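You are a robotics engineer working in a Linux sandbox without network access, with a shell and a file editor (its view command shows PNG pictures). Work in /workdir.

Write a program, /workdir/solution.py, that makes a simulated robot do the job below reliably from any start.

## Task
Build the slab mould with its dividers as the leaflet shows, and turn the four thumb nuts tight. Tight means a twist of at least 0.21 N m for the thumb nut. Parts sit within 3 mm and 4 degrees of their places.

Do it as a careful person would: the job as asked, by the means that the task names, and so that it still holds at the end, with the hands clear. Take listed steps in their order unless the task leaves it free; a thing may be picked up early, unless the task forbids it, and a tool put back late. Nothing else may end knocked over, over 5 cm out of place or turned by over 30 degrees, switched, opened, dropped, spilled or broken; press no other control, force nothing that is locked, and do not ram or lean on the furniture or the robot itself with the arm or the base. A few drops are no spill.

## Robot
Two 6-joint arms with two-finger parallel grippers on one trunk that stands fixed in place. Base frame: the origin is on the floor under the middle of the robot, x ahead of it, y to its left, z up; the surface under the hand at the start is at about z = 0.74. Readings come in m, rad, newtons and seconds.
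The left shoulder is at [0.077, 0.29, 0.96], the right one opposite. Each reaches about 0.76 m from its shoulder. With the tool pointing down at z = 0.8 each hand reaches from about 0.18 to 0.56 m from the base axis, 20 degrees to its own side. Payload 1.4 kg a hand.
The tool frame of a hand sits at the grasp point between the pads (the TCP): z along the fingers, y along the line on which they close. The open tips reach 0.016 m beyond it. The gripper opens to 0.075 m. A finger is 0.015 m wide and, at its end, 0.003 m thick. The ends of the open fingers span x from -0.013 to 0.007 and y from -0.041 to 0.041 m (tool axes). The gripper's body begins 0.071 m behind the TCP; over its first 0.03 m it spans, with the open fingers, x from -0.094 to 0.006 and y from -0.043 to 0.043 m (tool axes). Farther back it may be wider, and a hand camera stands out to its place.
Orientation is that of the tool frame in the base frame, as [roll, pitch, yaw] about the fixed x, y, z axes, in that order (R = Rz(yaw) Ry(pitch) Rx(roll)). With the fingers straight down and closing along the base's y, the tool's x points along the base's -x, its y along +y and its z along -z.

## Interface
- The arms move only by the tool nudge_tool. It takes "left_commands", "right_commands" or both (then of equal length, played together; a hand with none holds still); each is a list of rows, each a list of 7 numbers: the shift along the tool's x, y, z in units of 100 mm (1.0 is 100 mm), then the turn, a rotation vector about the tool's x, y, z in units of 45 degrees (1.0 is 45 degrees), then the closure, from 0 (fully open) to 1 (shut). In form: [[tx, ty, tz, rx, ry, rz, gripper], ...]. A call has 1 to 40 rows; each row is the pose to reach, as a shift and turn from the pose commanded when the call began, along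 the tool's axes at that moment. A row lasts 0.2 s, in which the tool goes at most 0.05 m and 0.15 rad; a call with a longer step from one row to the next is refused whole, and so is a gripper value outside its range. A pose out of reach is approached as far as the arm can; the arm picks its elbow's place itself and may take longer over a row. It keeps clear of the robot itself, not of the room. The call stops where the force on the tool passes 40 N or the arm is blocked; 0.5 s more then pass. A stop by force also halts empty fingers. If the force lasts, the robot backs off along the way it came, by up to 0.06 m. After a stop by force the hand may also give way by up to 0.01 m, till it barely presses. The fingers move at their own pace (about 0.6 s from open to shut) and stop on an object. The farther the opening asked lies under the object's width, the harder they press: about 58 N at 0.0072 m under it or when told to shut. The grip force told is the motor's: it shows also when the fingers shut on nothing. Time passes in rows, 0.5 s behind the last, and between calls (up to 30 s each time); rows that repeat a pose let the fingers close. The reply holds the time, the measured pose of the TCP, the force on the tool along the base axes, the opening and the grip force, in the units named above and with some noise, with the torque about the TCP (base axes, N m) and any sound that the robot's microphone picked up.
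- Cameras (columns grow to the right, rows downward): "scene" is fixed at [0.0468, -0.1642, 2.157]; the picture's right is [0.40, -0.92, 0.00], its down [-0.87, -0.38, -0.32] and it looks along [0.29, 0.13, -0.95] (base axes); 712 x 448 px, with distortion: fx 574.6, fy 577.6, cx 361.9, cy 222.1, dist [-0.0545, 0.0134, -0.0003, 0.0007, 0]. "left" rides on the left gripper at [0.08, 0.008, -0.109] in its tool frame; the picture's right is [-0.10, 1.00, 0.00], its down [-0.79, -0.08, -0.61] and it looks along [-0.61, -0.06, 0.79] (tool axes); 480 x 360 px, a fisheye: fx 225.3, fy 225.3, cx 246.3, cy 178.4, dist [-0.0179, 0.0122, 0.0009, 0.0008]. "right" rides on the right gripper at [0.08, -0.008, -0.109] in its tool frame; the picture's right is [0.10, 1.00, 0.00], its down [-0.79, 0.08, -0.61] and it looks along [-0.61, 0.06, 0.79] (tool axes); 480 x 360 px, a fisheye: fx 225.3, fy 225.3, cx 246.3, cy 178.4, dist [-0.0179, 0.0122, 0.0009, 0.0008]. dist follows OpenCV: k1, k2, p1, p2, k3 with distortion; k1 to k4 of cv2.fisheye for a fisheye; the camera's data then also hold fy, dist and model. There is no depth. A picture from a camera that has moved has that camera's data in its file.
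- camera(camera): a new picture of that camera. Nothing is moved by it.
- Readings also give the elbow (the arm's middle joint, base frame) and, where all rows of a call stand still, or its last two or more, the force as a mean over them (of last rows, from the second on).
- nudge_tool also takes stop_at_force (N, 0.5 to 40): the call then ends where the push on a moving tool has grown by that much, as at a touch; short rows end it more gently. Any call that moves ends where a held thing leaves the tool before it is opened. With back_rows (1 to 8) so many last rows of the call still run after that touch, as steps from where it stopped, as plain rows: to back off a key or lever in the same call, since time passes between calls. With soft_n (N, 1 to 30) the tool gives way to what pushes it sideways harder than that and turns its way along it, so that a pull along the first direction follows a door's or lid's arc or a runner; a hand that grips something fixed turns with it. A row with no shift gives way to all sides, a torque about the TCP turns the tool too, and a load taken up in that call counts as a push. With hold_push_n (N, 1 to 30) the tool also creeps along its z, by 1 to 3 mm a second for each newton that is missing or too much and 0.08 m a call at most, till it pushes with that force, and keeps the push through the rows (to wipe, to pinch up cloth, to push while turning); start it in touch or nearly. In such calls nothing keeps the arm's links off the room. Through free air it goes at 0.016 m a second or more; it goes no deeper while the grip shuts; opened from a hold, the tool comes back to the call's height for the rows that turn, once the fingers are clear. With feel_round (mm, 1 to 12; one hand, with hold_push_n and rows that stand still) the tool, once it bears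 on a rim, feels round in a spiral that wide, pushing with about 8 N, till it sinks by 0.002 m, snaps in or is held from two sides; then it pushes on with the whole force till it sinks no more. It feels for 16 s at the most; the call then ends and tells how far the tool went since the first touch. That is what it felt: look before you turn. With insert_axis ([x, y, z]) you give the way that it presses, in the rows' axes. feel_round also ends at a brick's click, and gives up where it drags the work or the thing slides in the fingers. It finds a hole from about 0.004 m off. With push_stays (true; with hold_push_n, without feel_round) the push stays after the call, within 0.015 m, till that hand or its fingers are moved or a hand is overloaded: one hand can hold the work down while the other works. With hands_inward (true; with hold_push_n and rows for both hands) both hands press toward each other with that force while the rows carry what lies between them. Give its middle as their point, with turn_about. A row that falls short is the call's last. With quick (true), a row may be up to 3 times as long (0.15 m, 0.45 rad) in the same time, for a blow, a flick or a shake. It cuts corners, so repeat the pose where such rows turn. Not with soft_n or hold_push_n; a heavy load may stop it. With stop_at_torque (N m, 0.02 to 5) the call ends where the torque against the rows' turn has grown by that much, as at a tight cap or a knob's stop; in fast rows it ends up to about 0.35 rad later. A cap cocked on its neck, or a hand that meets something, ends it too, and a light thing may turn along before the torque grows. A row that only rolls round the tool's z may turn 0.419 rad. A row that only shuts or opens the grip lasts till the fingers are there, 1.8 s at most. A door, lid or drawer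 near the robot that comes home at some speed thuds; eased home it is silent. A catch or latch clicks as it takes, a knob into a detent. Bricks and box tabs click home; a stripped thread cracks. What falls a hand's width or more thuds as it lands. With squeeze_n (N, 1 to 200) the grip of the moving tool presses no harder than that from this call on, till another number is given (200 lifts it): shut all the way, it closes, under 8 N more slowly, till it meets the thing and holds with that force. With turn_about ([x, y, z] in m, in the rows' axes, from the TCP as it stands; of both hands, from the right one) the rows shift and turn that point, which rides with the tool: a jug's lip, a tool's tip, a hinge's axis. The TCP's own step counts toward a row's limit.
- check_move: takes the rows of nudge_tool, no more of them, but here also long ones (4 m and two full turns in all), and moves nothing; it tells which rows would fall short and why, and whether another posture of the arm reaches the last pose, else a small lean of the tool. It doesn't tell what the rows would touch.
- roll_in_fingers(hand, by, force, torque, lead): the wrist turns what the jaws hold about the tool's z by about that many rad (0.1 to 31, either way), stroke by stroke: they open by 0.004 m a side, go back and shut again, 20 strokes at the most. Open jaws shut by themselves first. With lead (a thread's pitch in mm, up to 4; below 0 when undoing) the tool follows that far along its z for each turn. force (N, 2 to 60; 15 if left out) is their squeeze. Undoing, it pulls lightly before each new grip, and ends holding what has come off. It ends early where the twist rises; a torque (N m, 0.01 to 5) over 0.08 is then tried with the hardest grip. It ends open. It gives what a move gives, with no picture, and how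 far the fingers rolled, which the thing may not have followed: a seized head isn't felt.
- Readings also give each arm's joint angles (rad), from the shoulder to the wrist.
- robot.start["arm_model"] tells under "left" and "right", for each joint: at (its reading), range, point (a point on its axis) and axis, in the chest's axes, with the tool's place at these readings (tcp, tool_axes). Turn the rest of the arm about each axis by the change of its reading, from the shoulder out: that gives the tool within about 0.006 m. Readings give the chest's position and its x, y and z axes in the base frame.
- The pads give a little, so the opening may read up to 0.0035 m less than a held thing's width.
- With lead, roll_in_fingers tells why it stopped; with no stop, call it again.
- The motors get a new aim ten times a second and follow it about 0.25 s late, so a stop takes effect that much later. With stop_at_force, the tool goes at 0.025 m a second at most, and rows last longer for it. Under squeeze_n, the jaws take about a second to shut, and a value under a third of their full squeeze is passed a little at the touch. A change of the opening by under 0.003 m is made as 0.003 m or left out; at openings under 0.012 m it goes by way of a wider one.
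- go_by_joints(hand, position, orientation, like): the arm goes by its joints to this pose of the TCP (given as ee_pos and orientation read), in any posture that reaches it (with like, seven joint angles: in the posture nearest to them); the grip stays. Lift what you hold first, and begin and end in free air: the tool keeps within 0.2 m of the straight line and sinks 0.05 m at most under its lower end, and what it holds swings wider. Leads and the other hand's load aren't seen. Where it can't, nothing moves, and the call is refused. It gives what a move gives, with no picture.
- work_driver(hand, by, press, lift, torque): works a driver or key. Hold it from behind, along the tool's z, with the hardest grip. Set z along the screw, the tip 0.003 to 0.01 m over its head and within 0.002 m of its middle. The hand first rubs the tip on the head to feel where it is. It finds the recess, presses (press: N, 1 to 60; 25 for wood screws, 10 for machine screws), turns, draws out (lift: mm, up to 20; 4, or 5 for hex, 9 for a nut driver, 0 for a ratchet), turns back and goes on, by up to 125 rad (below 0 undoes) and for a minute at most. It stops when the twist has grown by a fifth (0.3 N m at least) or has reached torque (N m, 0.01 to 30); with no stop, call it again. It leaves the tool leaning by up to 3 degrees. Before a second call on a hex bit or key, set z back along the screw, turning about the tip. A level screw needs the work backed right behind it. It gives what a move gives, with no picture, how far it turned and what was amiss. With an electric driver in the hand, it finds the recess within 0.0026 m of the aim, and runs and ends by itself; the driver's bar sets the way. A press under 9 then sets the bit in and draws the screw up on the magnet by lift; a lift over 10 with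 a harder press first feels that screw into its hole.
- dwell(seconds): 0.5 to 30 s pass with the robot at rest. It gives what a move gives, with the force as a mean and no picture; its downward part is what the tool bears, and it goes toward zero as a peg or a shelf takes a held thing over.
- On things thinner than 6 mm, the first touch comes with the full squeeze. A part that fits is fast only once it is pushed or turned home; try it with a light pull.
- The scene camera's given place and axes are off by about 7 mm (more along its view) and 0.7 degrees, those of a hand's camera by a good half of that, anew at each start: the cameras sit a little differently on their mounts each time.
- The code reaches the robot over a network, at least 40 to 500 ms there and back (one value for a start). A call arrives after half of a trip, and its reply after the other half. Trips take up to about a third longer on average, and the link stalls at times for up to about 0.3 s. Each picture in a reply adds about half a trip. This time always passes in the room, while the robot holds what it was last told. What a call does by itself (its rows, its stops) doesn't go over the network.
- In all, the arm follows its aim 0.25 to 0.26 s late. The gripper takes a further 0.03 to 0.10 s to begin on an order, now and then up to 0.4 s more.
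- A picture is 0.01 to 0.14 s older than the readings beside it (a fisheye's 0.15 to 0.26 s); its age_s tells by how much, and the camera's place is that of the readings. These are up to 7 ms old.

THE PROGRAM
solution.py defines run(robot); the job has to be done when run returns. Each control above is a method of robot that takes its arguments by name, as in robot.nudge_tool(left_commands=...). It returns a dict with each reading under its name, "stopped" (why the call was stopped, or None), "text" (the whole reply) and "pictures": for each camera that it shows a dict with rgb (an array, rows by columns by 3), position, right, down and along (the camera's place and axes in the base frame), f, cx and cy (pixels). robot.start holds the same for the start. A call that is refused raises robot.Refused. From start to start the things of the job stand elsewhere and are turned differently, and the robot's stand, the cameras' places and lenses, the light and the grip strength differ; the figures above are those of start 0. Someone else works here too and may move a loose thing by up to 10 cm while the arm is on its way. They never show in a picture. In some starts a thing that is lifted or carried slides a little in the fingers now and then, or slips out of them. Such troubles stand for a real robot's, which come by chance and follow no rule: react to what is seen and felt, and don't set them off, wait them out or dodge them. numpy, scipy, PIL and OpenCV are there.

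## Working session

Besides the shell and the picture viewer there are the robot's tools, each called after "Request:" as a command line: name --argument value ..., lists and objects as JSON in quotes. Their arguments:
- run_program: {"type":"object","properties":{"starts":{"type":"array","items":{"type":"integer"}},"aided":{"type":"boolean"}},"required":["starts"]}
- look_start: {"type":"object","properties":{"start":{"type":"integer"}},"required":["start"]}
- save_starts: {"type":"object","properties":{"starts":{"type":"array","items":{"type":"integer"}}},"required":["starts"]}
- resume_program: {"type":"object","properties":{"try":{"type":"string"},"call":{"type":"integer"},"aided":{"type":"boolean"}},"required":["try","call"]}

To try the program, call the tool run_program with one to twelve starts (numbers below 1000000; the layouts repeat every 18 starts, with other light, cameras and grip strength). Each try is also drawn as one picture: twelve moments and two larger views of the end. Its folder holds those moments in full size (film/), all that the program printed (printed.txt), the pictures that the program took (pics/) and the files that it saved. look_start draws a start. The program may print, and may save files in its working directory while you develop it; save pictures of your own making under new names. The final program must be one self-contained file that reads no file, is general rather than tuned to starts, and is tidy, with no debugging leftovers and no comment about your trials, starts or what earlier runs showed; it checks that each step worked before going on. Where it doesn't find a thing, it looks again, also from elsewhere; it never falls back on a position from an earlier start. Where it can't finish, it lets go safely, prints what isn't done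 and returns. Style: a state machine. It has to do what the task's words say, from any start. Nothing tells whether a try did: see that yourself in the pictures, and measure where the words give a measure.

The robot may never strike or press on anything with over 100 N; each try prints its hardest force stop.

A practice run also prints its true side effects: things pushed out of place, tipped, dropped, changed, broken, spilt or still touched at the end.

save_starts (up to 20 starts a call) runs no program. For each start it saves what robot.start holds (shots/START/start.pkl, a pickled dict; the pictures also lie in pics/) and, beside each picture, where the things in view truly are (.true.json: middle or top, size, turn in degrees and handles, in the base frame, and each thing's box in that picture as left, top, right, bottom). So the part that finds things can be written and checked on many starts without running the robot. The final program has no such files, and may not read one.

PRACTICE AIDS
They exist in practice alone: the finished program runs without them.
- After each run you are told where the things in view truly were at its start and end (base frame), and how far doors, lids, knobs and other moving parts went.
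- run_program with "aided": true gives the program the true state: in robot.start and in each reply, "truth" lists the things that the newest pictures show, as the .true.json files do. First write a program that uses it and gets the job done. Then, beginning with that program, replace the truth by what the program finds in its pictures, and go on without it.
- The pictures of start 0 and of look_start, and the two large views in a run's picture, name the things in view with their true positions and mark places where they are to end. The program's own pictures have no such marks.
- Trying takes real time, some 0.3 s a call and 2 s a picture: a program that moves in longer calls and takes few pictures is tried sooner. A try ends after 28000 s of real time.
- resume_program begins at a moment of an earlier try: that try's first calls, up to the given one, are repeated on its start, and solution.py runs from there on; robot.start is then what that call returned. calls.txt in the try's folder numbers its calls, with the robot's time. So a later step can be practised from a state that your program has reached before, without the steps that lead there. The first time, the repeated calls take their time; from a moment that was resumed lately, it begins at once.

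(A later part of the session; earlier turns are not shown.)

```bash
cd /workdir; cat src/g_plan.py
```

```text
# ---------------------------------------------------------------- choosing grasps, places and viewpoints

LIFT = 0.042
HAND_OVER_LIFT = 0.07
LEEWAY = 0.05
# How high over its seat a part meets the rest of the mould, and how high it is brought in.
ENTRY = {END_WALL: 0.073, SIDE_WALL: 0.045, LONG_DIVIDER: 0.045, SHORT_DIVIDER: 0.045, BAR: 0.028, NUT: 0.016}
HOVER = {shape: 0.085 if shape is SIDE_WALL else height + 0.02 for shape, height in ENTRY.items()}
STEADY = (END_WALL, SIDE_WALL, BAR, NUT)
NUT_OPENING = 0.056
RACK_SHIFT, RACK_TURN = 0.042, 24.5 * DEG

# In the thing's frame: the tool as the open hand reaches for it and once the pads have squared it up, and the
# way from which the hand comes. The span is the thing's width between the pads.
Hold = collections.namedtuple("Hold", "awkward reach hold way span opening")
Grasp = collections.namedtuple("Grasp", Hold._fields + ("cost", "arm", "thing", "place"))


def cost_of(grasp):
    return grasp.cost if grasp else 40


def thickness(shape):
    return 0.028 if shape is NUT else shape.size[1]


def turns(shape):
    """The turns about the upright that leave a part the same."""
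    return spin(Z, np.arange(0, 360, {NUT: 20, END_WALL: 360}.get(shape, 180)) * DEG)


def pinch(yaw, along, tips, tilt):
    """Tool poses that straddle a long thing, with the fingertips at a height."""
    height = tips + 0.016 * np.cos(tilt) + 0.0055 * np.abs(np.sin(tilt))
    return planar(0, 0, height, yaw) @ slide(X, along - 0.006 * np.sin(tilt)) @ spin(Y, -tilt) @ DOWN


def awkwardness(along, tilt):
    return (along / 0.04) ** 2 + ((tilt - 5 * DEG) / (30 * DEG)) ** 2


@functools.cache
def upright_holds(shape):
    """Ways to take a thing from its top."""
    is_round = shape in (NUT, STUD)
    yaw, along, tilt, lean = grid(np.arange(0, 360, 20 if is_round else 180) * DEG,
                                  [0.0] if is_round else np.linspace(-1, 1, 21) * (shape.high[0] - 0.014),
                                  np.arange(-25, 51, 5) * DEG, np.arange(-40, 41, 8) * DEG if shape is END_WALL else [0.0])
    tips = {NUT: 4, BAR: 2.5, STUD: 66}.get(shape, 22) * MM
    hold, span = pinch(yaw, along, tips, tilt), np.full(len(yaw), thickness(shape))
    reach = slide(Z, tips + 0.011) @ spin(X, lean) @ slide(Z, -tips - 0.011) @ hold
    return Hold(awkwardness(along, tilt) + np.abs(lean) / (6 * DEG), reach, hold, np.tile(Z, (len(yaw), 1)), span,
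                span + 0.022 + 0.025 * np.abs(np.sin(lean)))


def end_holds(shape):
    """Ways to take a thing from its top that leave room for the other hand."""
    holds = upright_holds(shape)
    reach = apply(holds.hold, [-0.02, 0, -0.08])[:, 0]
    return holds._replace(awkward=holds.awkward / 4 + 3 - 30 * np.minimum(np.abs(reach), 0.1))


@functools.cache
def any_holds(shape):
    """Ways to take a part from any side."""
    if shape is NUT:
        yaw, tilt = grid(np.arange(0, 360, 15) * DEG, np.arange(0, 360, 15) * DEG)
        hold, span = planar(*NUT_HEAD, yaw) @ spin(Y, tilt) @ slide(Z, 0.0135) @ DOWN, np.full(len(yaw), thickness(NUT))
        return Hold(np.sin(tilt) ** 2, hold, hold, -hold[:, :3, 2], span, span + 0.022)
    alongs = np.array([0, -10, 10, -36, 36, -44, 44, -80, 80]) * MM
    quarter, yaw, along, tilt, depth = grid(np.arange(4), [0, np.pi], alongs[np.abs(alongs) < shape.high[0] - 0.014],
                                            np.arange(-20, 51, 10) * DEG, np.array([3.3, 7, 11, 20]) * MM)
    side, span = frame(shape.middle) @ spin(X, quarter * np.pi / 2), shape.size[1 + quarter % 2]
    hold = side @ pinch(yaw, along, shape.size[2 - quarter % 2] / 2 - depth, tilt)
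    return Hold(awkwardness(along, tilt) + 4 - 200 * depth, hold, hold, side[:, :3, 2], span, span + 0.022)


@contextlib.contextmanager
def supposing(node, T):
    before, node.T = node.T, T
    try:
        yield
    finally:
        node.T = before


class Planner(Finder):
    """Chooses how to hold things, where to put them and from where to look at them."""

    def __init__(self, robot):
        super().__init__(robot)
        self.restlessness = 0.0

    def loose(self, shape):
        """The parts of a kind that are not on the base, the nearest first."""
        parts = [thing for thing in self.things if thing.shape is shape and thing.parent is not self.base]
        return sorted(parts, key=lambda thing: thing.world()[0, 3])

    def empty_seats(self, shape):
        placed = [thing.T[:3, 3] for thing in self.things if thing.shape is shape and thing.parent is self.base]
        return [seat for seat in SEATS[shape] if all(norm((seat[:3, 3] - at)[:2]) > 0.01 for at in placed)]

    def stands(self, thing):
        return thing.T[2, 3] < TABLE + 0.003 and tilt_of(thing.T) < 5 * DEG

    def ease(self, arm, poses, lift=LIFT, way=Z):
        """The leeway at tool poses and on the way to them."""
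        return np.minimum(leeway(arm.posture(poses)), leeway(arm.posture(slide(way, lift) @ poses)))

    def elbow_room(self, arm, pose, openings, ignore, lift=LIFT, way=Z, astray=0.0):
        """The least room that the hand has as it comes to the pose and shuts, if it goes so far astray."""
        poses = slide(way, np.linspace(0, lift, 3)) @ pose
        if astray:
            poses = np.concatenate([slide(axis, astray) @ poses[:2] for axis in (X, -X, Y, -Y)])
        return self.room(arm, arm.posture(poses), openings, ignore, laden=False, shy=False).min()

    def clearance(self, thing, poses, ignore=()):
        """How far the thing, with what it carries, would stand from all else at each of the poses."""
        family = self.family(thing)
        points = np.vstack([apply(inv(thing.world()) @ node.world(), node.shape.filling(0.015)) for node in family])
        others = [body for body in self.things + self.obstacles[1:] if body not in family and body not in ignore]
        return gaps(apply(poses, points), others).min(-1)

    # ------------------------------------------------------------ grasps

    def choose_grasp(self, thing, places, lift=LIFT, arms=None, extra=0.0, holds=upright_holds):
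        """The handiest grasp that takes the thing to one of the places, or None; each place may cost extra."""
        holds, T = holds(thing.shape), thing.world()
        ways, options = holds.way @ T[:3, :3].T, []
        for arm in arms or self.arms:
            start = self.ease(arm, T @ holds.reach, LIFT, ways)
            some = np.flatnonzero((start > LEEWAY) & (ways[:, 2] > 0.4))
            some = some[np.argsort(holds.awkward[some])[:max(40000 // len(places), 200)]]
            if len(some):
                ease = np.minimum(start[some], self.ease(arm, places[:, None] @ holds.hold[some], lift))
                cost = holds.awkward[some] + 4 * (1 - ways[some, 2]) + 0.25 / np.clip(ease, LEEWAY, 0.8) + np.reshape(extra, (-1, 1))
                cost += self.random.uniform(0, self.restlessness, len(some))
                cost[ease < LEEWAY] = np.inf
                options += [(cost[p, g], arm, some[g], p) for g in range(len(some))
                            for p in np.argsort(cost[:, g])[:8] if cost[p, g] < np.inf]
        ignore = [thing, self.base] if thing.shape is STUD else [thing]

        @functools.cache
        def can_take(arm, g, astray):
            return self.elbow_room(arm, T @ holds.reach[g], (holds.span[g], holds.opening[g]), ignore, LIFT, ways[g], astray) > 0

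        @functools.cache
        def can_place(arm, g, p, astray):
            return self.elbow_room(arm, places[p] @ holds.hold[g], holds.span[g] + np.array([0, 0.013]), ignore, lift, Z, astray) > 0

        best = None
        for cost, arm, g, p in sorted(options, key=lambda option: option[0]):
            if best and cost > best.cost or can_take.cache_info().misses + can_place.cache_info().misses > (120 if best else 700):
                break
            if can_take(arm, g, 0) and can_place(arm, g, p, 0):
                cost += 2.5 * (not can_take(arm, g, 0.004)) + 1.5 * (not can_place(arm, g, p, 0.002))
                if not best or cost < best.cost:
                    best = Grasp(*(values[g] for values in holds), cost, arm, thing, places[p])
        return best

    def seat_poses(self, shape):
        return np.concatenate([self.base.world() @ seat @ turns(shape) for seat in self.empty_seats(shape)])

    def grasp_for_seat(self, thing):
        return self.choose_grasp(thing, self.seat_poses(thing.shape), HOVER[thing.shape])

    def pair_off(self, parts):
        """Shares the empty seats out among parts of one kind; returns a grasp for each, or None where there is none."""
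        shape = parts[0].shape
        grasps = [[self.choose_grasp(part, seat @ turns(shape), HOVER[shape], extra=3 * norm((seat - part.world())[:3, 3]))
                   for seat in self.base.world() @ self.empty_seats(shape)] for part in parts]
        pairs = linear_sum_assignment([[cost_of(grasp) ** 2 for grasp in row] for row in grasps])
        return [grasps[part][seat] for part, seat in zip(*pairs)]

    def choose_place(self, arm, places, lift=LIFT, favourite=None):
        """The handiest of the places for the part that the arm holds, or None."""
        tools = places @ inv(arm.held.T)
        ease, openings = self.ease(arm, tools, lift), (arm.span, arm.span + 0.008)
        liking = ease + (0 if favourite is None else norm((places - favourite)[:, :3, 3]) < 0.01)
        return next((places[i] for i in np.argsort(-liking)[:40]
                     if ease[i] > 0 and self.elbow_room(arm, tools[i], openings, [], lift) > -0.002), None)

    def spots(self, thing, margin):
        """Poses at which the thing could stand free on the table, or on the base's plate."""
        low, high = self.patch
        x, y, yaw = self.random.uniform((*low, -np.pi), (*high, np.pi), (8000, 3)).T
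        poses = planar(x, y, TABLE, yaw)
        feet = apply(poses, thing.shape.filling(1))
        on_table = np.all((feet[..., :2] > low) & (feet[..., :2] < high), (1, 2))
        on_plate = np.all(np.abs(apply(inv(self.base.world()), feet)[..., :2]) < BASE.high[:2], (1, 2))
        poses[:, 2, 3] += on_plate * PLATE * MM
        poses, on_plate = poses[on_table], on_plate[on_table]
        return poses[self.clearance(thing, raised(poses, on_plate * 1.1 * margin)) > margin]

    def grasp_for_regrasp(self, thing):
        """A grasp that sets the thing down where it can be taken afresh for a seat."""
        holds, spots = upright_holds(thing.shape), self.spots(thing, 0.02)
        hold = holds.hold[holds.awkward < 0.5]
        seats = self.seat_poses(thing.shape)
        ease = np.max([np.minimum(self.ease(arm, spots[:, None] @ hold),
                                  self.ease(arm, seats[:, None] @ hold, HOVER[thing.shape]).max(0)).max(1) for arm in self.arms], 0)
        spots = spots[ease > 0.12][:100]
        while len(spots):
            grasp = self.choose_grasp(thing, spots, extra=2 * norm(spots[:, :3, 3] - thing.world()[:3, 3]))
            if grasp is None:
                break
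            with supposing(thing, grasp.place):
                onward = self.grasp_for_seat(thing)
            if cost_of(onward) < 4:
                return grasp
            spots = spots[norm(twist(inv(grasp.place) @ spots) * [20, 20, 20, 1, 1, 1]) > 0.7]
        return None

    def grasp_for_hand_over(self, thing):
        """A grasp that just lifts the thing, however it lies."""
        lifted = raised(thing.world(), 0.06)[None]
        options = [self.choose_grasp(thing, lifted, 0.01, holds=holds) for holds in (end_holds, any_holds)]
        return min(options, key=cost_of)

    def choose_hand_over(self, giver, seats):
        """A grasp by which the other hand takes the held part by its top, with the part's place in the air, or None."""
        part, taker, holds = giver.held, self.other(giver), upright_holds(giver.held.shape)
        some = np.flatnonzero((holds.awkward < 6) & (holds.opening == holds.opening.min()))
        hand = np.vstack([finger_points(side, holds.span[0], holds.opening.min()) for side in (-1, 1)] + LIMB_POINTS[:4])
        gap = gaps(apply(part.world() @ holds.hold[some], hand), giver.standing(giver.q)[:5]).min(1)
        some, gap = some[gap > 0.004], gap[gap > 0.004]
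        x, y, z, yaw, pitch, roll = self.random.uniform((0.28, -0.15, 0.9, -np.pi, -0.5, -2), (0.45, 0.15, 1.0, np.pi, 0.5, 2), (20000, 6)).T
        places = planar(x, y, z, yaw) @ spin(Y, pitch) @ spin(X, roll)
        giving = self.ease(giver, places @ inv(part.T), 0.05, -(places @ inv(part.T))[:, :3, 2])
        places, giving = places[giving > 0.15][:400], giving[giving > 0.15][:400]
        if not len(some) or not len(places):
            return None
        ease = np.minimum(self.ease(taker, places[:, None] @ holds.hold[some], HAND_OVER_LIFT, places[:, None, :3, 2]), giving[:, None])
        onward = self.ease(taker, seats[:, None] @ holds.hold[some], HOVER[part.shape]).max(0)
        cost = holds.awkward[some] + 0.04 / np.minimum(gap, 0.025) + 0.6 / np.clip(ease, 0.01, 0.5) + 0.3 / np.clip(onward, 0.03, 0.3)
        for p, g in zip(*np.unravel_index(np.argsort(cost, None)[:150], cost.shape)):
            q = giver.posture(places[p] @ inv(part.T))
            way = taker.posture(places[p] @ slide(Z, np.array([0, HAND_OVER_LIFT])) @ holds.hold[some[g]])
            rooms = [self.room(arm, postures, [WIDEST], [part], shy=False).min() for arm, postures in ((giver, q), (taker, way))]
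            apart = min(gaps(taker.cloud(way), giver.standing(q)[5:-1]).min(), gaps(giver.cloud([q]), taker.standing(way[0])[5:]).min())
            if ease[p, g] > 0.1 and min(rooms) > 0.02 and apart > 0.02:
                return Grasp(*(values[some[g]] for values in holds), cost[p, g], taker, part, places[p])
        return None

    # ------------------------------------------------------------ bringing things within reach

    def base_goal(self):
        """Where the base has to stand for both arms to reach all of the mould, or None if it stands well."""
        def strain(poses):
            studs = apply(poses, np.pad(STUDS, ((0, 0), (0, 1))) * MM)
            far = np.array([norm((studs - arm.root[:3, 3])[..., :2]) for arm in self.arms])
            return np.maximum(far.min(0).max(-1), 0.47) + 0.25 * np.maximum(far.max((0, -1)), 0.62)

        T = self.base.world()
        x, y, turn = grid(np.arange(-0.16, 0.001, 0.005), np.arange(-0.08, 0.081, 0.01), np.linspace(0, 1, 3))
        goals = planar(T[0, 3] + x, T[1, 3] + y, TABLE, yaw_of(T) - turn * wrap(yaw_of(T) - np.pi / 2, np.pi))
        goals = goals[apply(goals, BASE.filling(1))[..., 0].min(1) > self.patch[0][0] - 0.018]
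        cost = strain(goals) + 0.1 * norm(goals[:, :3, 3] - T[:3, 3])
        for i in np.argsort(cost):
            if cost[i] > strain(T) - 0.012:
                break
            if self.way_is_free(self.base, goals[i]):
                return goals[i]
        return None

    def movable_nuts(self):
        return self.loose(NUT) if self.restlessness < 2 else []

    def way_is_free(self, thing, goal):
        """Whether the thing can slide to the goal without meeting anything that cannot be put aside."""
        room = self.clearance(thing, between(thing.world(), goal, np.linspace(0, 1, 7)), self.movable_nuts())
        return room.min() > min(room[0] - 0.002, 0.012) and room[-1] > 0.014

    def rack_goal(self, rack):
        """A place near by from which all of the rack's load can be taken to the mould, or None if it stands well."""
        def ease(poses):
            least = []
            for part in parts:
                holds = upright_holds(part.shape)
                tools = (poses @ part.T)[:, None] @ holds.reach[holds.awkward < 3][::3]
                least.append(np.max([self.ease(arm, tools).max(1) for arm in self.arms], 0))
            return np.minimum(np.min(least, 0), 0.3)

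        def bother(pose):
            with supposing(rack, pose):
                kinds = [list(kind) for _, kind in itertools.groupby(parts, lambda part: part.shape)]
                return max(cost_of(grasp) for kind in kinds for grasp in self.pair_off(kind)) - 15 * ease(pose[None])[0]

        T, parts, first = rack.world(), self.members(rack), self.first_places[rack]
        best = (bother(T) - 2, None)
        x, y, turn = grid(np.arange(-0.04, 0.001, 0.008), np.arange(-0.03, 0.031, 0.01), np.arange(-24, 25, 4) * DEG)
        goals = planar(T[0, 3] + x, T[1, 3] + y, TABLE, yaw_of(T) + turn)
        near = (norm((goals - first)[:, :2, 3]) < RACK_SHIFT) & (np.abs(wrap(yaw_of(goals) - yaw_of(first))) < RACK_TURN)
        goals = goals[near][np.argsort((np.hypot(x, y) + 0.1 * np.abs(turn))[near] - ease(goals[near]))]
        for goal in itertools.islice((goal for goal in goals if self.way_is_free(rack, goal)), 0, 24, 3):
            if best[0] < 0:
                break
            best = min(best, (bother(goal), goal), key=lambda option: option[0])
        return best[1]

    def choose_handles(self, thing, goal):
        """Grasps by which to slide the thing to the goal: the base by its two near studs, a rack by one of its parts."""
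        def grasp(handle, arms=None):
            return self.choose_grasp(handle, (goal @ inv(thing.T) @ handle.world())[None], arms=arms)

        if thing is self.base:
            studs = sorted((Node(frame((x * MM, y * MM, 0)), thing, STUD) for x, y in STUDS), key=lambda stud: stud.world()[0, 3])
            grasps = [grasp(stud, [arm]) for stud, arm in zip(sorted(studs[:2], key=lambda stud: -stud.world()[1, 3]), self.arms)]
            return grasps if all(grasps) else []
        parts = sorted(self.members(thing), key=lambda part: part.world()[0, 3])
        return list(itertools.islice(filter(None, map(grasp, parts)), 1))

    def nuts_in_way(self, thing, goal):
        way = [Node(T @ inv(thing.world()) @ node.world(), shape=node.shape)
               for T in between(thing.world(), goal, np.linspace(0, 1, 6)) for node in self.family(thing)]
        return [nut for nut in self.movable_nuts() if gaps(nut.world()[:3, 3], way) < 0.026], way

    def grasp_for_parking(self, part, way):
        """A grasp that puts the part aside, clear of the way: on a roomy spot near by, or else on a tighter one."""
        for margin, least in ((0.022, 0.2), (0.014, 0.1), (0.008, -0.2)):
            spots = self.spots(part, margin)
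            spots = spots[(gaps(spots[:, :3, 3], way) > 0.02 + margin) & (spots[:, 2, 3] < TABLE + MM)]
            spots = spots[np.max([self.ease(arm, raised(spots, 0.02) @ DOWN) for arm in self.arms], 0) > least][:150]
            grasp = len(spots) and self.choose_grasp(part, spots, extra=2 * norm((spots - part.world())[:, :3, 3]))
            if grasp:
                return grasp
        return None

    def swings(self, part, footing):
        """Ways to swing one end of a long part nearer, as (end, motions): the handier the grasp afterwards, the earlier."""
        options = []
        for end in (-1, 1):
            pivot, cost = footing @ slide(X, -0.89 * end * part.shape.high[0]), 30
            for angle in np.arange(44, 7, -6) * DEG:
                swing = pivot @ spin(Z, np.linspace(0, -end * angle, 5)) @ inv(pivot)
                if self.clearance(part, swing[2:] @ part.T).min() > 0.003:
                    with supposing(part, swing[-1] @ part.T):
                        grasp = self.grasp_for_seat(part) if part.shape is BAR and self.stands(part) else self.grasp_for_hand_over(part)
                    cost = grasp.cost + 5 * angle if grasp else max(cost, 15) + 1
                    options.append((cost, end, swing))
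        return [option[1:] for option in sorted(options, key=lambda option: option[0])]

    def choose_hook(self, part):
        """(arm, tool poses, the part's new pose) to swing one end of a far part nearer with a fingertip behind it."""
        corners = apply(part.world(), part.shape.filling(1))
        if part.parent or part.shape is NUT or corners[:, 2].min() > TABLE + 0.003:
            return None
        footing = planar(*corners.mean(0)[:2], TABLE, wrap(yaw_of(part.T) + np.pi / 2, np.pi) - np.pi / 2)
        length, width, height = apply(inv(footing), corners).max(0)
        along, aside, pitch, righting, roll = grid(np.linspace(0.4, 0.8, 5), np.arange(-40, 41, 10) * DEG,
                                                   np.arange(15, 56, 5) * DEG, [0, 15 * DEG], np.arange(-105, 106, 15) * DEG)
        awkward = ((aside / 0.5) ** 2 + (pitch / 0.7) ** 2 + ((aside - roll) % np.pi - np.pi / 2) ** 2
                   + ((along - 0.65) / 0.24) ** 2)
        tips = footing @ planar(0, width + 0.006, max(height - 0.0065, 0.0025), 0)
        hands = spin(Y, np.outer(np.linspace(0, 1, 5), righting) - pitch) @ DOWN @ spin(Z, roll) @ slide(Z, -0.016)
        for (end, swing), arm in itertools.product(self.swings(part, footing), self.arms):
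            tools = swing[:, None] @ tips @ planar(end * along * length, 0, 0, np.pi / 2 + aside) @ hands
            ease = self.ease(arm, tools[::2], 0.03).min(0)
            some = np.flatnonzero(ease > LEEWAY)
            for i in some[np.argsort(awkward[some] + 0.1 / np.minimum(ease[some], 0.4))[:100]]:
                if self.room(arm, arm.posture(tools[:, i]), [0], [part], shy=False).min() > -0.0005:
                    return arm, inv(part.T) @ tools[:, i], swing[-1] @ part.T
        return None

    def choose_strokes(self, nut):
        """An arm and tool poses round the nut, in the base's frame, in the order of a stroke that tightens it."""
        yaws, best = np.arange(144) * -5 * DEG, (0, None, None)
        for arm, tilt in itertools.product(self.arms, np.arange(0, 41, 8) * DEG):
            poses = frame(nut.T[:3, 3] * [1, 1, 0]) @ pinch(yaws, 0.0, (NUT_SEAT + 5) * MM, tilt)
            tools = self.base.world() @ poses
            good = self.ease(arm, tools, 0.004) > 0.06
            good[good] = self.room(arm, arm.posture(tools[good]), (thickness(NUT), NUT_OPENING), [nut], laden=False, shy=False) > 0
            for usable, run in itertools.groupby(range(len(yaws)), good.__getitem__):
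                run = list(run)
                swing = np.abs(np.diff(arm.posture(tools[run])[:, :5], axis=0)).sum(0).max()
                worth = usable * len(run) * np.exp(-2 * tilt) / (1 + swing / 2)
                if worth > best[0] and len(run) > 6:
                    best = (worth, arm, poses[run])
        if best[1] is None:
            raise Trouble("no hand can turn the thumb nut")
        return best[1:]

    # ------------------------------------------------------------ viewpoints

    def viewpoint(self, arm, points, busy=(), facing=None, nearest=0.15):
        """A posture from which the camera sees the points, clear of the other arm at its busy postures."""
        other = self.other(arm)
        round_about, steep, far, right, up, roll = self.random.uniform(
            (-np.pi, 0.2, nearest, -0.5, 0.1, -np.pi), (np.pi, 1.15, nearest + 0.3, 0.5, 0.55, np.pi), (8000, 6)).T
        cameras = (frame(points.mean(0)) @ spin(Z, round_about) @ spin(Y, steep) @ slide(Z, far) @ DOWN
                   @ spin(Z, roll) @ spin(Y, right) @ spin(X, -up))
        q = np.vstack([arm.aimed(), arm.posture(cameras @ inv(arm.camera.T))])
        q = q[(leeway(q) > 0.1) | (np.arange(len(q)) == 0)]
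        cameras = arm.frames(q)[:, 6] @ arm.camera.T
        pixels = arm.lens.project(apply(inv(cameras), points))
        across, down = np.moveaxis(pixels - arm.lens.centre, -1, 0)
        sight = points - cameras[:, None, :3, 3]
        worth = arm.lens.inside(pixels, 22) * (np.abs(across) > 45 + 1.2 * down) / np.maximum(norm(sight), nearest)
        if facing is not None:
            worth = worth * (0.4 + np.minimum(np.abs(unit(sight) @ facing), 0.6))
        worth = worth * (0.8 + 0.2 * np.exp(-3 * norm(q - arm.aimed())))[:, None] * np.exp(-0.08 * norm(q - arm.aimed()))[:, None]
        limbs = [limb for posture in (busy if len(busy) else [other.q]) for limb in other.standing(posture)]
        bodies = [thing for thing in self.things if thing is not other.held] + limbs
        best = (0, None)
        for i in np.argsort(-worth.sum(1))[:500]:
            if worth[i].sum() <= best[0]:
                break
            if gaps(arm.cloud([q[i]]), limbs, 0.1).min() > 0.045 + 0.03 * min(self.restlessness, 1.5):
                score = worth[i] @ (first_hit(cameras[i, :3, 3], points, bodies)[0] > 0.96)
                if score > best[0] and self.room(arm, q[i], [arm.opening], shy=False) > 0.02:
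                    best = (score, q[i])
        if best[1] is None:
            raise Trouble("there is no place to look from")
        note("viewpoint", arm.hand, round(best[0] / len(points), 2), best[1].round(2))  #dbg
        return best[1]
```

```bash
cd /workdir; cat src/h_hand.py
```

```text
# ---------------------------------------------------------------- handling parts

# Where each hand looks from at first: place, yaw, pitch and opening.
SURVEY = [(0.36, 0.10, 0.99, -10, 20, WIDEST), (0.48, 0.27, 0.97, 0, 30, 0.04), (0.32, 0.33, 0.99, 0, 0, 0.0)]
IN_HAND = sigma((2, 0.2, 2), (0.3, 1.5, 0.3))
CREEP = sigma((1, 0.03, 1), (0.05, 0.7, 0.05))
SET_DOWN = sigma((3, 3, 0.3), (0.2, 0.2, 2))
IN_SEAT = sigma((1, 1, 2), (1, 1, 0.5))
SEATED = 0.0028
DIP = 0.007
AMPLE_TORQUE = 0.45


def between_pads(T):
    """The tool pose that a grasp asks for, in the tool's frame, once the pads have squared the part up."""
    for _ in range(3):
        T = frame(turn=np.cross(T[:3, 1], Y)) @ T
    return slide(Y, -T[1, 3]) @ T


def upright(T, level):
    return planar(T[0, 3], T[1, 3], level, yaw_of(T))


class Handler(Planner):
    """Takes things, watches them in the hand and sets them in their places."""

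    # ------------------------------------------------------------ looking for things

    def survey_views(self):
        views = []
        for arm in self.arms:
            for x, y, z, yaw, pitch, opening in SURVEY:
                pose = planar(x, y * arm.side, z, yaw * arm.side * DEG) @ spin(Y, -pitch * DEG) @ DOWN
                pose = pose @ untwist(self.random.uniform(-1, 1, 6) * sigma(20, 10) * min(self.restlessness, 1))
                arm.opening = 0 if arm.held else opening
                self.travel(arm, within_limits(arm.posture(pose)))
                views.append(self.kept(self.photograph(arm, gauge=arm.opening > 0)))
        return views + [self.kept(self.photograph())]

    def face(self, arm, points, **options):
        """Takes an empty hand to where its camera sees the points."""
        arm.opening = 0
        self.travel(arm, self.viewpoint(arm, points, **options))

    def search(self, thing):
        """Finds a thing that has moved or fallen: round its last place first, then all over the table."""
        last, family, anyhow = thing.world(), self.family(thing), thing.shape in SEATS
        points = apply(upright(last, TABLE), np.stack(grid([-0.1, 0, 0.1], [-0.1, 0, 0.1], [0.03]), 1))
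        views = []
        for arm in self.arms:
            if not arm.held:
                self.face(arm, points, nearest=0.22)
                views.append(self.photograph(arm))
                self.observe(views[-1:], skip=family)
                self.kept(views[-1])
                self.travel(arm, self.home(arm))
        if not self.locate(thing, views + [self.kept(self.photograph())], around(thing, 0.27), anyhow):
            views += self.survey_views()
            self.observe(views, within=3, skip=family)
            if not self.locate(thing, views, WORK_AREA, anyhow):
                raise Trouble(f"the {thing.shape.name} is not in sight")

    def search_in_hand(self, arm):
        """Finds how a part has slid between the pads."""
        part, other = arm.held, self.other(arm)
        self.face(other, apply(part.world(), part.shape.filling(1)), facing=arm.T[:3, 1])
        views = [self.photograph(each) for each in self.arms]
        x, z, turn = grid(np.linspace(-0.02, 0.02, 11), np.linspace(-0.02, 0.02, 11), np.linspace(-60, 60, 31) * DEG)
        poses = slide(X, x) @ slide(Z, z) @ spin(Y, turn) @ part.T
        known = [thing for thing in self.things if thing is not part]
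        merit = sum(Clues(view, part.shape, known).merit(arm.T @ poses) for view in views)
        if not self.try_places(part, views, [(T, as_seen_from(T, 2 * IN_HAND)) for T in poses[np.argsort(-merit)[:4]]], 1):
            raise Trouble(f"the {part.shape.name} is not seen in the hand")

    def doubt(self, thing, times):
        """Allows for the thing to have shifted a little."""
        whole = thing.chain()[-1]
        if whole in self.arms:
            self.belief.loosen(thing, times * as_seen_from(thing.T, CREEP))
        else:
            self.belief.loosen(whole, times * self.lying_doubt(whole))
        if whole.shape in RACK_LOADS:
            self.belief.loosen(thing, IN_RACK)

    def behold(self, things, arms, times=1):
        """Looks at things, and searches wider for those that are not quite where they were."""
        views = [self.photograph(arm) for arm in arms]
        for reaches in (NEAR_SEARCH, WIDE_SEARCH):
            for thing in things:
                self.doubt(thing, times)
            seen = self.observe(views, reaches=reaches)
            if set(seen) & set(self.family(self.base)):
                seen += [thing for thing in things if self.base in thing.chain()]
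            seen += [arm.held for arm in self.arms if arm.held and arm.held.shape is NUT]
            things, times = [thing for thing in things if thing not in seen], 6
            if not things:
                return
        self.missing += things
        raise Trouble(f"the {things[0].shape.name} is not where it was")

    # ------------------------------------------------------------ taking and letting go

    def come_down(self, arm, thing, pose, opening, lift=LIFT, way=Z):
        """Brings the hand to a pose in the thing's frame, looking at the thing as it comes."""
        def short_by(distance):
            return thing.world() @ slide(way, distance) @ pose

        arm.opening = opening
        self.travel(arm, arm.posture(short_by(lift)))
        for distance in (0.62 * lift, 0):
            self.behold([thing], [arm])
            if self.straight(arm, short_by(distance), stride=0.01, stop_at_force=GUARD_FORCE):
                raise Trouble("the hand has met something")
        if not self.settle(arm, short_by(0), 1.5 * MM, 2):
            raise Trouble("the hand has met something")

    def shut_on(self, grasps, squeeze=200):
        self.grip([grasp.arm for grasp in grasps], 0, squeeze)
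        note("gripped", [round(grasp.arm.width / MM, 1) for grasp in grasps])  #dbg
        for grasp in grasps:
            if not -min(3.6 * MM, grasp.span / 2) < grasp.arm.width - grasp.span < 3 * MM:
                raise Trouble(f"the {grasp.thing.shape.name} is not between the fingers")

    def take_hold(self, grasp):
        """Shuts the hand on a part; a thin one that lies flat is felt for and held gently."""
        arm, thing = grasp.arm, grasp.thing
        by_edges = grasp.span > 0.04
        if by_edges:
            self.straight(arm, thing.world() @ slide(grasp.way, -0.002) @ grasp.reach, stride=0.002, stop_at_force=6)
        self.shut_on([grasp], 30 if by_edges else 200)
        thing.T = between_pads(inv(arm.T) @ thing.world() @ grasp.reach) @ inv(grasp.hold)
        thing.parent, arm.held, arm.span = arm, thing, arm.width
        self.belief.loosen(thing, as_seen_from(thing.T, IN_HAND), keep=0)

    def pick_up(self, grasp):
        arm, thing = grasp.arm, grasp.thing
        self.make_way(arm, *(thing.world() @ slide(grasp.way, [0, LIFT]) @ grasp.reach))
        self.come_down(arm, thing, grasp.reach, grasp.opening, LIFT, grasp.way)
        self.take_hold(grasp)
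        self.rise(arm, 0.07)
        self.behold([thing], [arm])

    def hand_over(self, grasp):
        taker, giver, part = grasp.arm, self.other(grasp.arm), grasp.thing
        self.travel(taker, self.home(taker))
        self.travel(giver, giver.posture(grasp.place @ inv(part.T)))
        self.come_down(taker, part, grasp.reach, grasp.opening, HAND_OVER_LIFT)
        self.take_hold(grasp)
        giver.held = None
        self.grip([giver], giver.span + 0.02)
        self.rise(giver, 0.06, -giver.T[:3, 2])
        self.travel(giver, self.home(giver))
        self.behold([part], [taker], 2)

    def bring(self, arm, pose, tolerance=0.7 * MM, tries=3):
        """Brings the held part to a pose; returns whether its way was free."""
        return self.settle(arm, pose @ inv(arm.held.T), tolerance, tries)

    def lower(self, arm, pose, force=14, stride=0.005, turn=0.04):
        """Takes the held part toward a pose till it meets resistance; returns how far above that it has stayed."""
        self.straight(arm, pose @ inv(arm.held.T), stride=stride, turn=turn, stop_at_force=force)
        return self.misfit(arm.held, pose)[:, 2].mean()

    def misfit(self, part, pose):
        """How far the part's corners lie from where they would at the pose."""
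        corners = NUT_HEAD[None] if part.shape is NUT else part.shape.filling(1)
        return apply(part.world(), corners) - apply(pose, corners)

    def let_go(self, arm, parent, lift=LIFT):
        part = arm.held
        self.relax([arm])
        part.attach(parent)
        arm.held = None
        self.grip([arm], arm.span + 0.014)
        self.rise(arm, lift)

    def set_down(self, arm, place):
        """Stands the held part on the table or on the plate."""
        part = arm.held
        self.make_way(arm, place @ inv(part.T))
        self.travel(arm, arm.posture(raised(place, 0.03) @ inv(part.T)))
        self.behold([part], [arm])
        self.bring(arm, raised(place, 0.008), 1.5 * MM, 2)
        self.lower(arm, raised(place, -0.002), force=8)
        self.let_go(arm, None)
        part.T = upright(part.T, place[2, 3])
        self.belief.loosen(part, SET_DOWN, keep=0)
        self.behold([part], [arm])

    def lay_down(self, arm):
        """Puts the held part on a free spot, just as it is tilted."""
        def lowest():
            return apply(part.world(), part.shape.filling(1))[:, 2].min()

        part = arm.held
        place = self.choose_place(arm, self.spots(part, 0.04) @ inv(upright(part.world(), lowest())) @ part.world(), 0.03)
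        if place is not None:
            self.travel(arm, arm.posture(raised(place, 0.03) @ inv(part.T)))
        self.lower(arm, raised(part.world(), TABLE - lowest()), force=8)
        self.let_go(arm, None)
        self.missing.insert(0, part)

    def back_off(self, arm):
        """Takes a hand up and, if it holds no part, home."""
        if not arm.held and arm.opening < arm.width - 2 * MM:
            self.grip([arm], min(arm.width + 0.013, WIDEST))
        if arm.T[2, 3] < TABLE + 0.15:
            self.rise(arm, TABLE + 0.15 - arm.T[2, 3])
        if not arm.held:
            self.travel(arm, self.home(arm), False)

    # ------------------------------------------------------------ bringing things within reach

    def drag(self, thing, grasps, goal):
        """Slides a thing over the table by its handles."""
        first, arms = grasps[0], [grasp.arm for grasp in grasps]
        self.make_way(first.arm, first.thing.world() @ first.reach, first.place @ first.hold)
        for grasp in grasps:
            self.come_down(grasp.arm, grasp.thing, grasp.reach, grasp.opening)
        self.shut_on(grasps)
        holds = {arm: inv(thing.T) @ arm.T for arm in arms}
        for _ in range(2):
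            self.follow({arm: self.line(arm, goal @ holds[arm]) for arm in arms}, stride=0.008, turn=0.03)
            note("dragged", [(arm.lag() / MM).round(1) for arm in arms], [self.reply[arm.hand + "_wrist_force"] for arm in arms])  #dbg
        self.relax(arms)
        thing.T = upright(between(*(arm.T @ inv(holds[arm]) for arm in (arms[0], arms[-1])), 0.5), TABLE)
        if thing.shape in RACK_LOADS:
            self.belief.loosen(first.thing, 3 * IN_RACK)
        self.grip(arms, first.opening)
        self.follow({arm: self.line(arm, raised(arm.T, LIFT)) for arm in arms}, stride=0.02)
        self.behold([first.thing], arms, 4)

    def hook(self, part, arm, sweep, outcome):
        self.make_way(arm, *(part.T @ sweep), raised(part.T @ sweep[-1], 0.04))
        self.come_down(arm, part, sweep[0], 0, 0.03, part.T[2, :3])
        self.straight(arm, *(part.T @ sweep[1:]), stride=0.008, turn=0.04)
        self.rise(arm, 0.04)
        part.T = outcome
        self.missing.append(part)

    # ------------------------------------------------------------ building

    def insert(self, arm, seat, end):
        """Lowers the held part into its seat, with the other hand's camera looking on; returns whether it went in."""
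        part, other = arm.held, self.other(arm)
        shape, entry = part.shape, ENTRY[part.shape]

        def over(height, shift=0.0, dip=0.0):
            return self.base.world() @ seat @ frame((shift * end, 0, height), (0, end * dip / shape.high[0], 0))

        tools, cameras = np.array([over(HOVER[shape]), over(entry), over(0)]) @ inv(part.T), [arm]
        if shape is NUT:
            self.make_way(arm, *tools)
        self.travel(arm, arm.posture(tools[0]))
        if shape is not NUT:
            self.face(other, apply(over(entry + 0.008), shape.filling(1)), busy=arm.posture(tools), facing=over(0)[:3, 1])
            cameras.append(other)
        self.behold([part, self.base], cameras)
        self.bring(arm, over(entry + 0.01), tries=2)
        self.behold([part], cameras)
        if shape in (END_WALL, BAR, NUT):
            entered = self.thread(arm, over, entry)
        else:
            entered = self.slot(arm, over, entry, cameras)
        if entered and shape is not NUT:
            entered = self.press_home(arm, over(0), cameras)
        if entered:
            self.let_go(arm, self.base, 0.012 if shape is NUT else LIFT)
        else:
            self.relax([arm])
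            self.rise(arm, over(HOVER[shape])[2, 3] - part.world()[2, 3])
        return entered

    def thread(self, arm, over, entry):
        """Starts a part with holes on its studs."""
        self.bring(arm, over(entry + 0.002), 1 * MM)
        short = self.lower(arm, over(entry - 0.009), force=9, stride=0.002)
        note("threaded", round(short / MM, 1), (twist(inv(over(entry - 0.009)) @ arm.held.world()) / sigma(1, 1)).round(1), (arm.lag() / MM).round(1), self.reply[arm.hand + "_wrist_force"])  #dbg
        return short < 0.005

    def slot(self, arm, over, entry, cameras):
        """Starts a wall or divider: one end dips in and is pushed against its stop, which lets the other end follow."""
        self.bring(arm, over(entry + DIP + 0.002, -0.002, DIP))
        if self.lower(arm, over(entry - 0.001, -0.002, DIP), force=9, stride=0.003) > 0.005:
            return False
        self.bring(arm, over(entry - 0.001, 0.003, DIP))
        note("pushed", (twist(inv(over(entry - 0.001, 0, DIP)) @ arm.held.world()) / sigma(1, 1)).round(1), (arm.lag() / MM).round(1), self.reply[arm.hand + "_wrist_force"])  #dbg
        self.lower(arm, over(entry - 0.01, 0.0015), force=9, stride=0.002, turn=0.015)
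        self.behold([arm.held], cameras, 3)
        note("slotted", (twist(inv(over(entry - 0.01)) @ arm.held.world()) / sigma(1, 1)).round(1), (arm.lag() / MM).round(1), self.reply[arm.hand + "_wrist_force"])  #dbg
        return self.misfit(arm.held, over(0))[:, 2].max() < entry - 0.003

    def press_home(self, arm, pose, cameras):
        """Lowers a part that has been started all the way; where it sticks, the hand eases off and looks."""
        for _ in range(3):
            self.relax([arm])
            short = self.lower(arm, raised(pose, -0.002)) - 0.002
            note("lowered", round(short / MM, 1), (twist(inv(pose) @ arm.held.world()) / sigma(1, 1)).round(1), (arm.lag() / MM).round(1), self.reply[arm.hand + "_wrist_force"])  #dbg
            if short > 0.0015:
                self.behold([arm.held], cameras, 3)
            if self.misfit(arm.held, pose)[:, 2].max() < SEATED:
                return True
        return False

    # ------------------------------------------------------------ the thumb nuts

    def twist_felt(self, arm):
        return self.reply[arm.hand + "_ft_torque"][2]

    def reach_for_nut(self, nut):
        """Brings an open hand round a nut on its stud; returns the arm and the postures of a stroke."""
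        arm, stroke = self.choose_strokes(nut)
        arm.opening = NUT_OPENING
        if norm(arm.T[:2, 3] - nut.world()[:2, 3]) < 0.02:
            self.rise(arm, 0.02)
        self.make_way(arm, *(self.base.world() @ stroke[::6]))
        self.come_down(arm, nut, inv(nut.T) @ stroke[0], NUT_OPENING, 0.025)
        return arm, self.base.world() @ stroke

    def roll(self, arm, poses, **options):
        return self.follow({arm: arm.posture(poses)}, stride=0.02, turn=0.36, quick=True, **options)

    def grip_nut(self, arm, nut, squeeze):
        self.grip([arm], 0, squeeze)
        if abs(arm.width - thickness(NUT)) > 4 * MM:
            self.missing.append(nut)
            raise Trouble("the thumb nut is not between the fingers")

    def screw_down(self, nut):
        """Runs the nut down with a light grip, then tightens it with a firm one; returns the twist that it took."""
        arm, stroke = self.reach_for_nut(nut)
        turned = 0
        while turned < 9 * 2 * np.pi:
            self.grip_nut(arm, nut, 14)
            cut = self.roll(arm, raised(stroke, -1.5 * MM), stop_at_torque=0.12)
            reached = np.argmin(norm(arm.posture(stroke) - arm.q))
            turned += reached * 5 * DEG
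            felt = self.twist_felt(arm)
            note("stroke", round(turned / 2 / np.pi, 2), cut and "cut", felt, ((arm.aimed() - arm.q) * 1e3).round())  #dbg
            self.grip([arm], NUT_OPENING)
            self.roll(arm, stroke[reached::-1])
            if cut or felt > 0.15:
                felt = self.tighten(arm, nut, stroke)
                if felt >= AMPLE_TORQUE:
                    self.rise(arm, 0.03)
                    return felt
        raise Trouble("the thumb nut does not get tight")

    def tighten(self, arm, nut, stroke):
        """Turns on in small steps until the twist is ample; returns the twist felt."""
        first = max(len(stroke) // 2 - 6, 0)
        self.roll(arm, stroke[:first + 1])
        self.grip_nut(arm, nut, 200)
        angle = felt = 0
        while felt < AMPLE_TORQUE and angle < min(60, 5 * len(stroke[first + 1:])) * DEG:
            angle += (4 if felt < 0.2 else 2) * DEG
            self.follow({arm: arm.posture(between(stroke[first], stroke[first + 1], angle / (5 * DEG)))[None]}, stride=0.01, rest=3)
            felt = self.twist_felt(arm)
            note("  tighten", round(angle / DEG, 1), felt, ((arm.aimed() - arm.q) * 1e3).round(), round(yaw_of(arm.T) / DEG, 1), self.reply[arm.hand + "_wrist_force"])  #dbg
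        self.relax([arm])
        self.grip([arm], NUT_OPENING)
        if felt < AMPLE_TORQUE:
            self.roll(arm, stroke[first::-1])
        return felt
```

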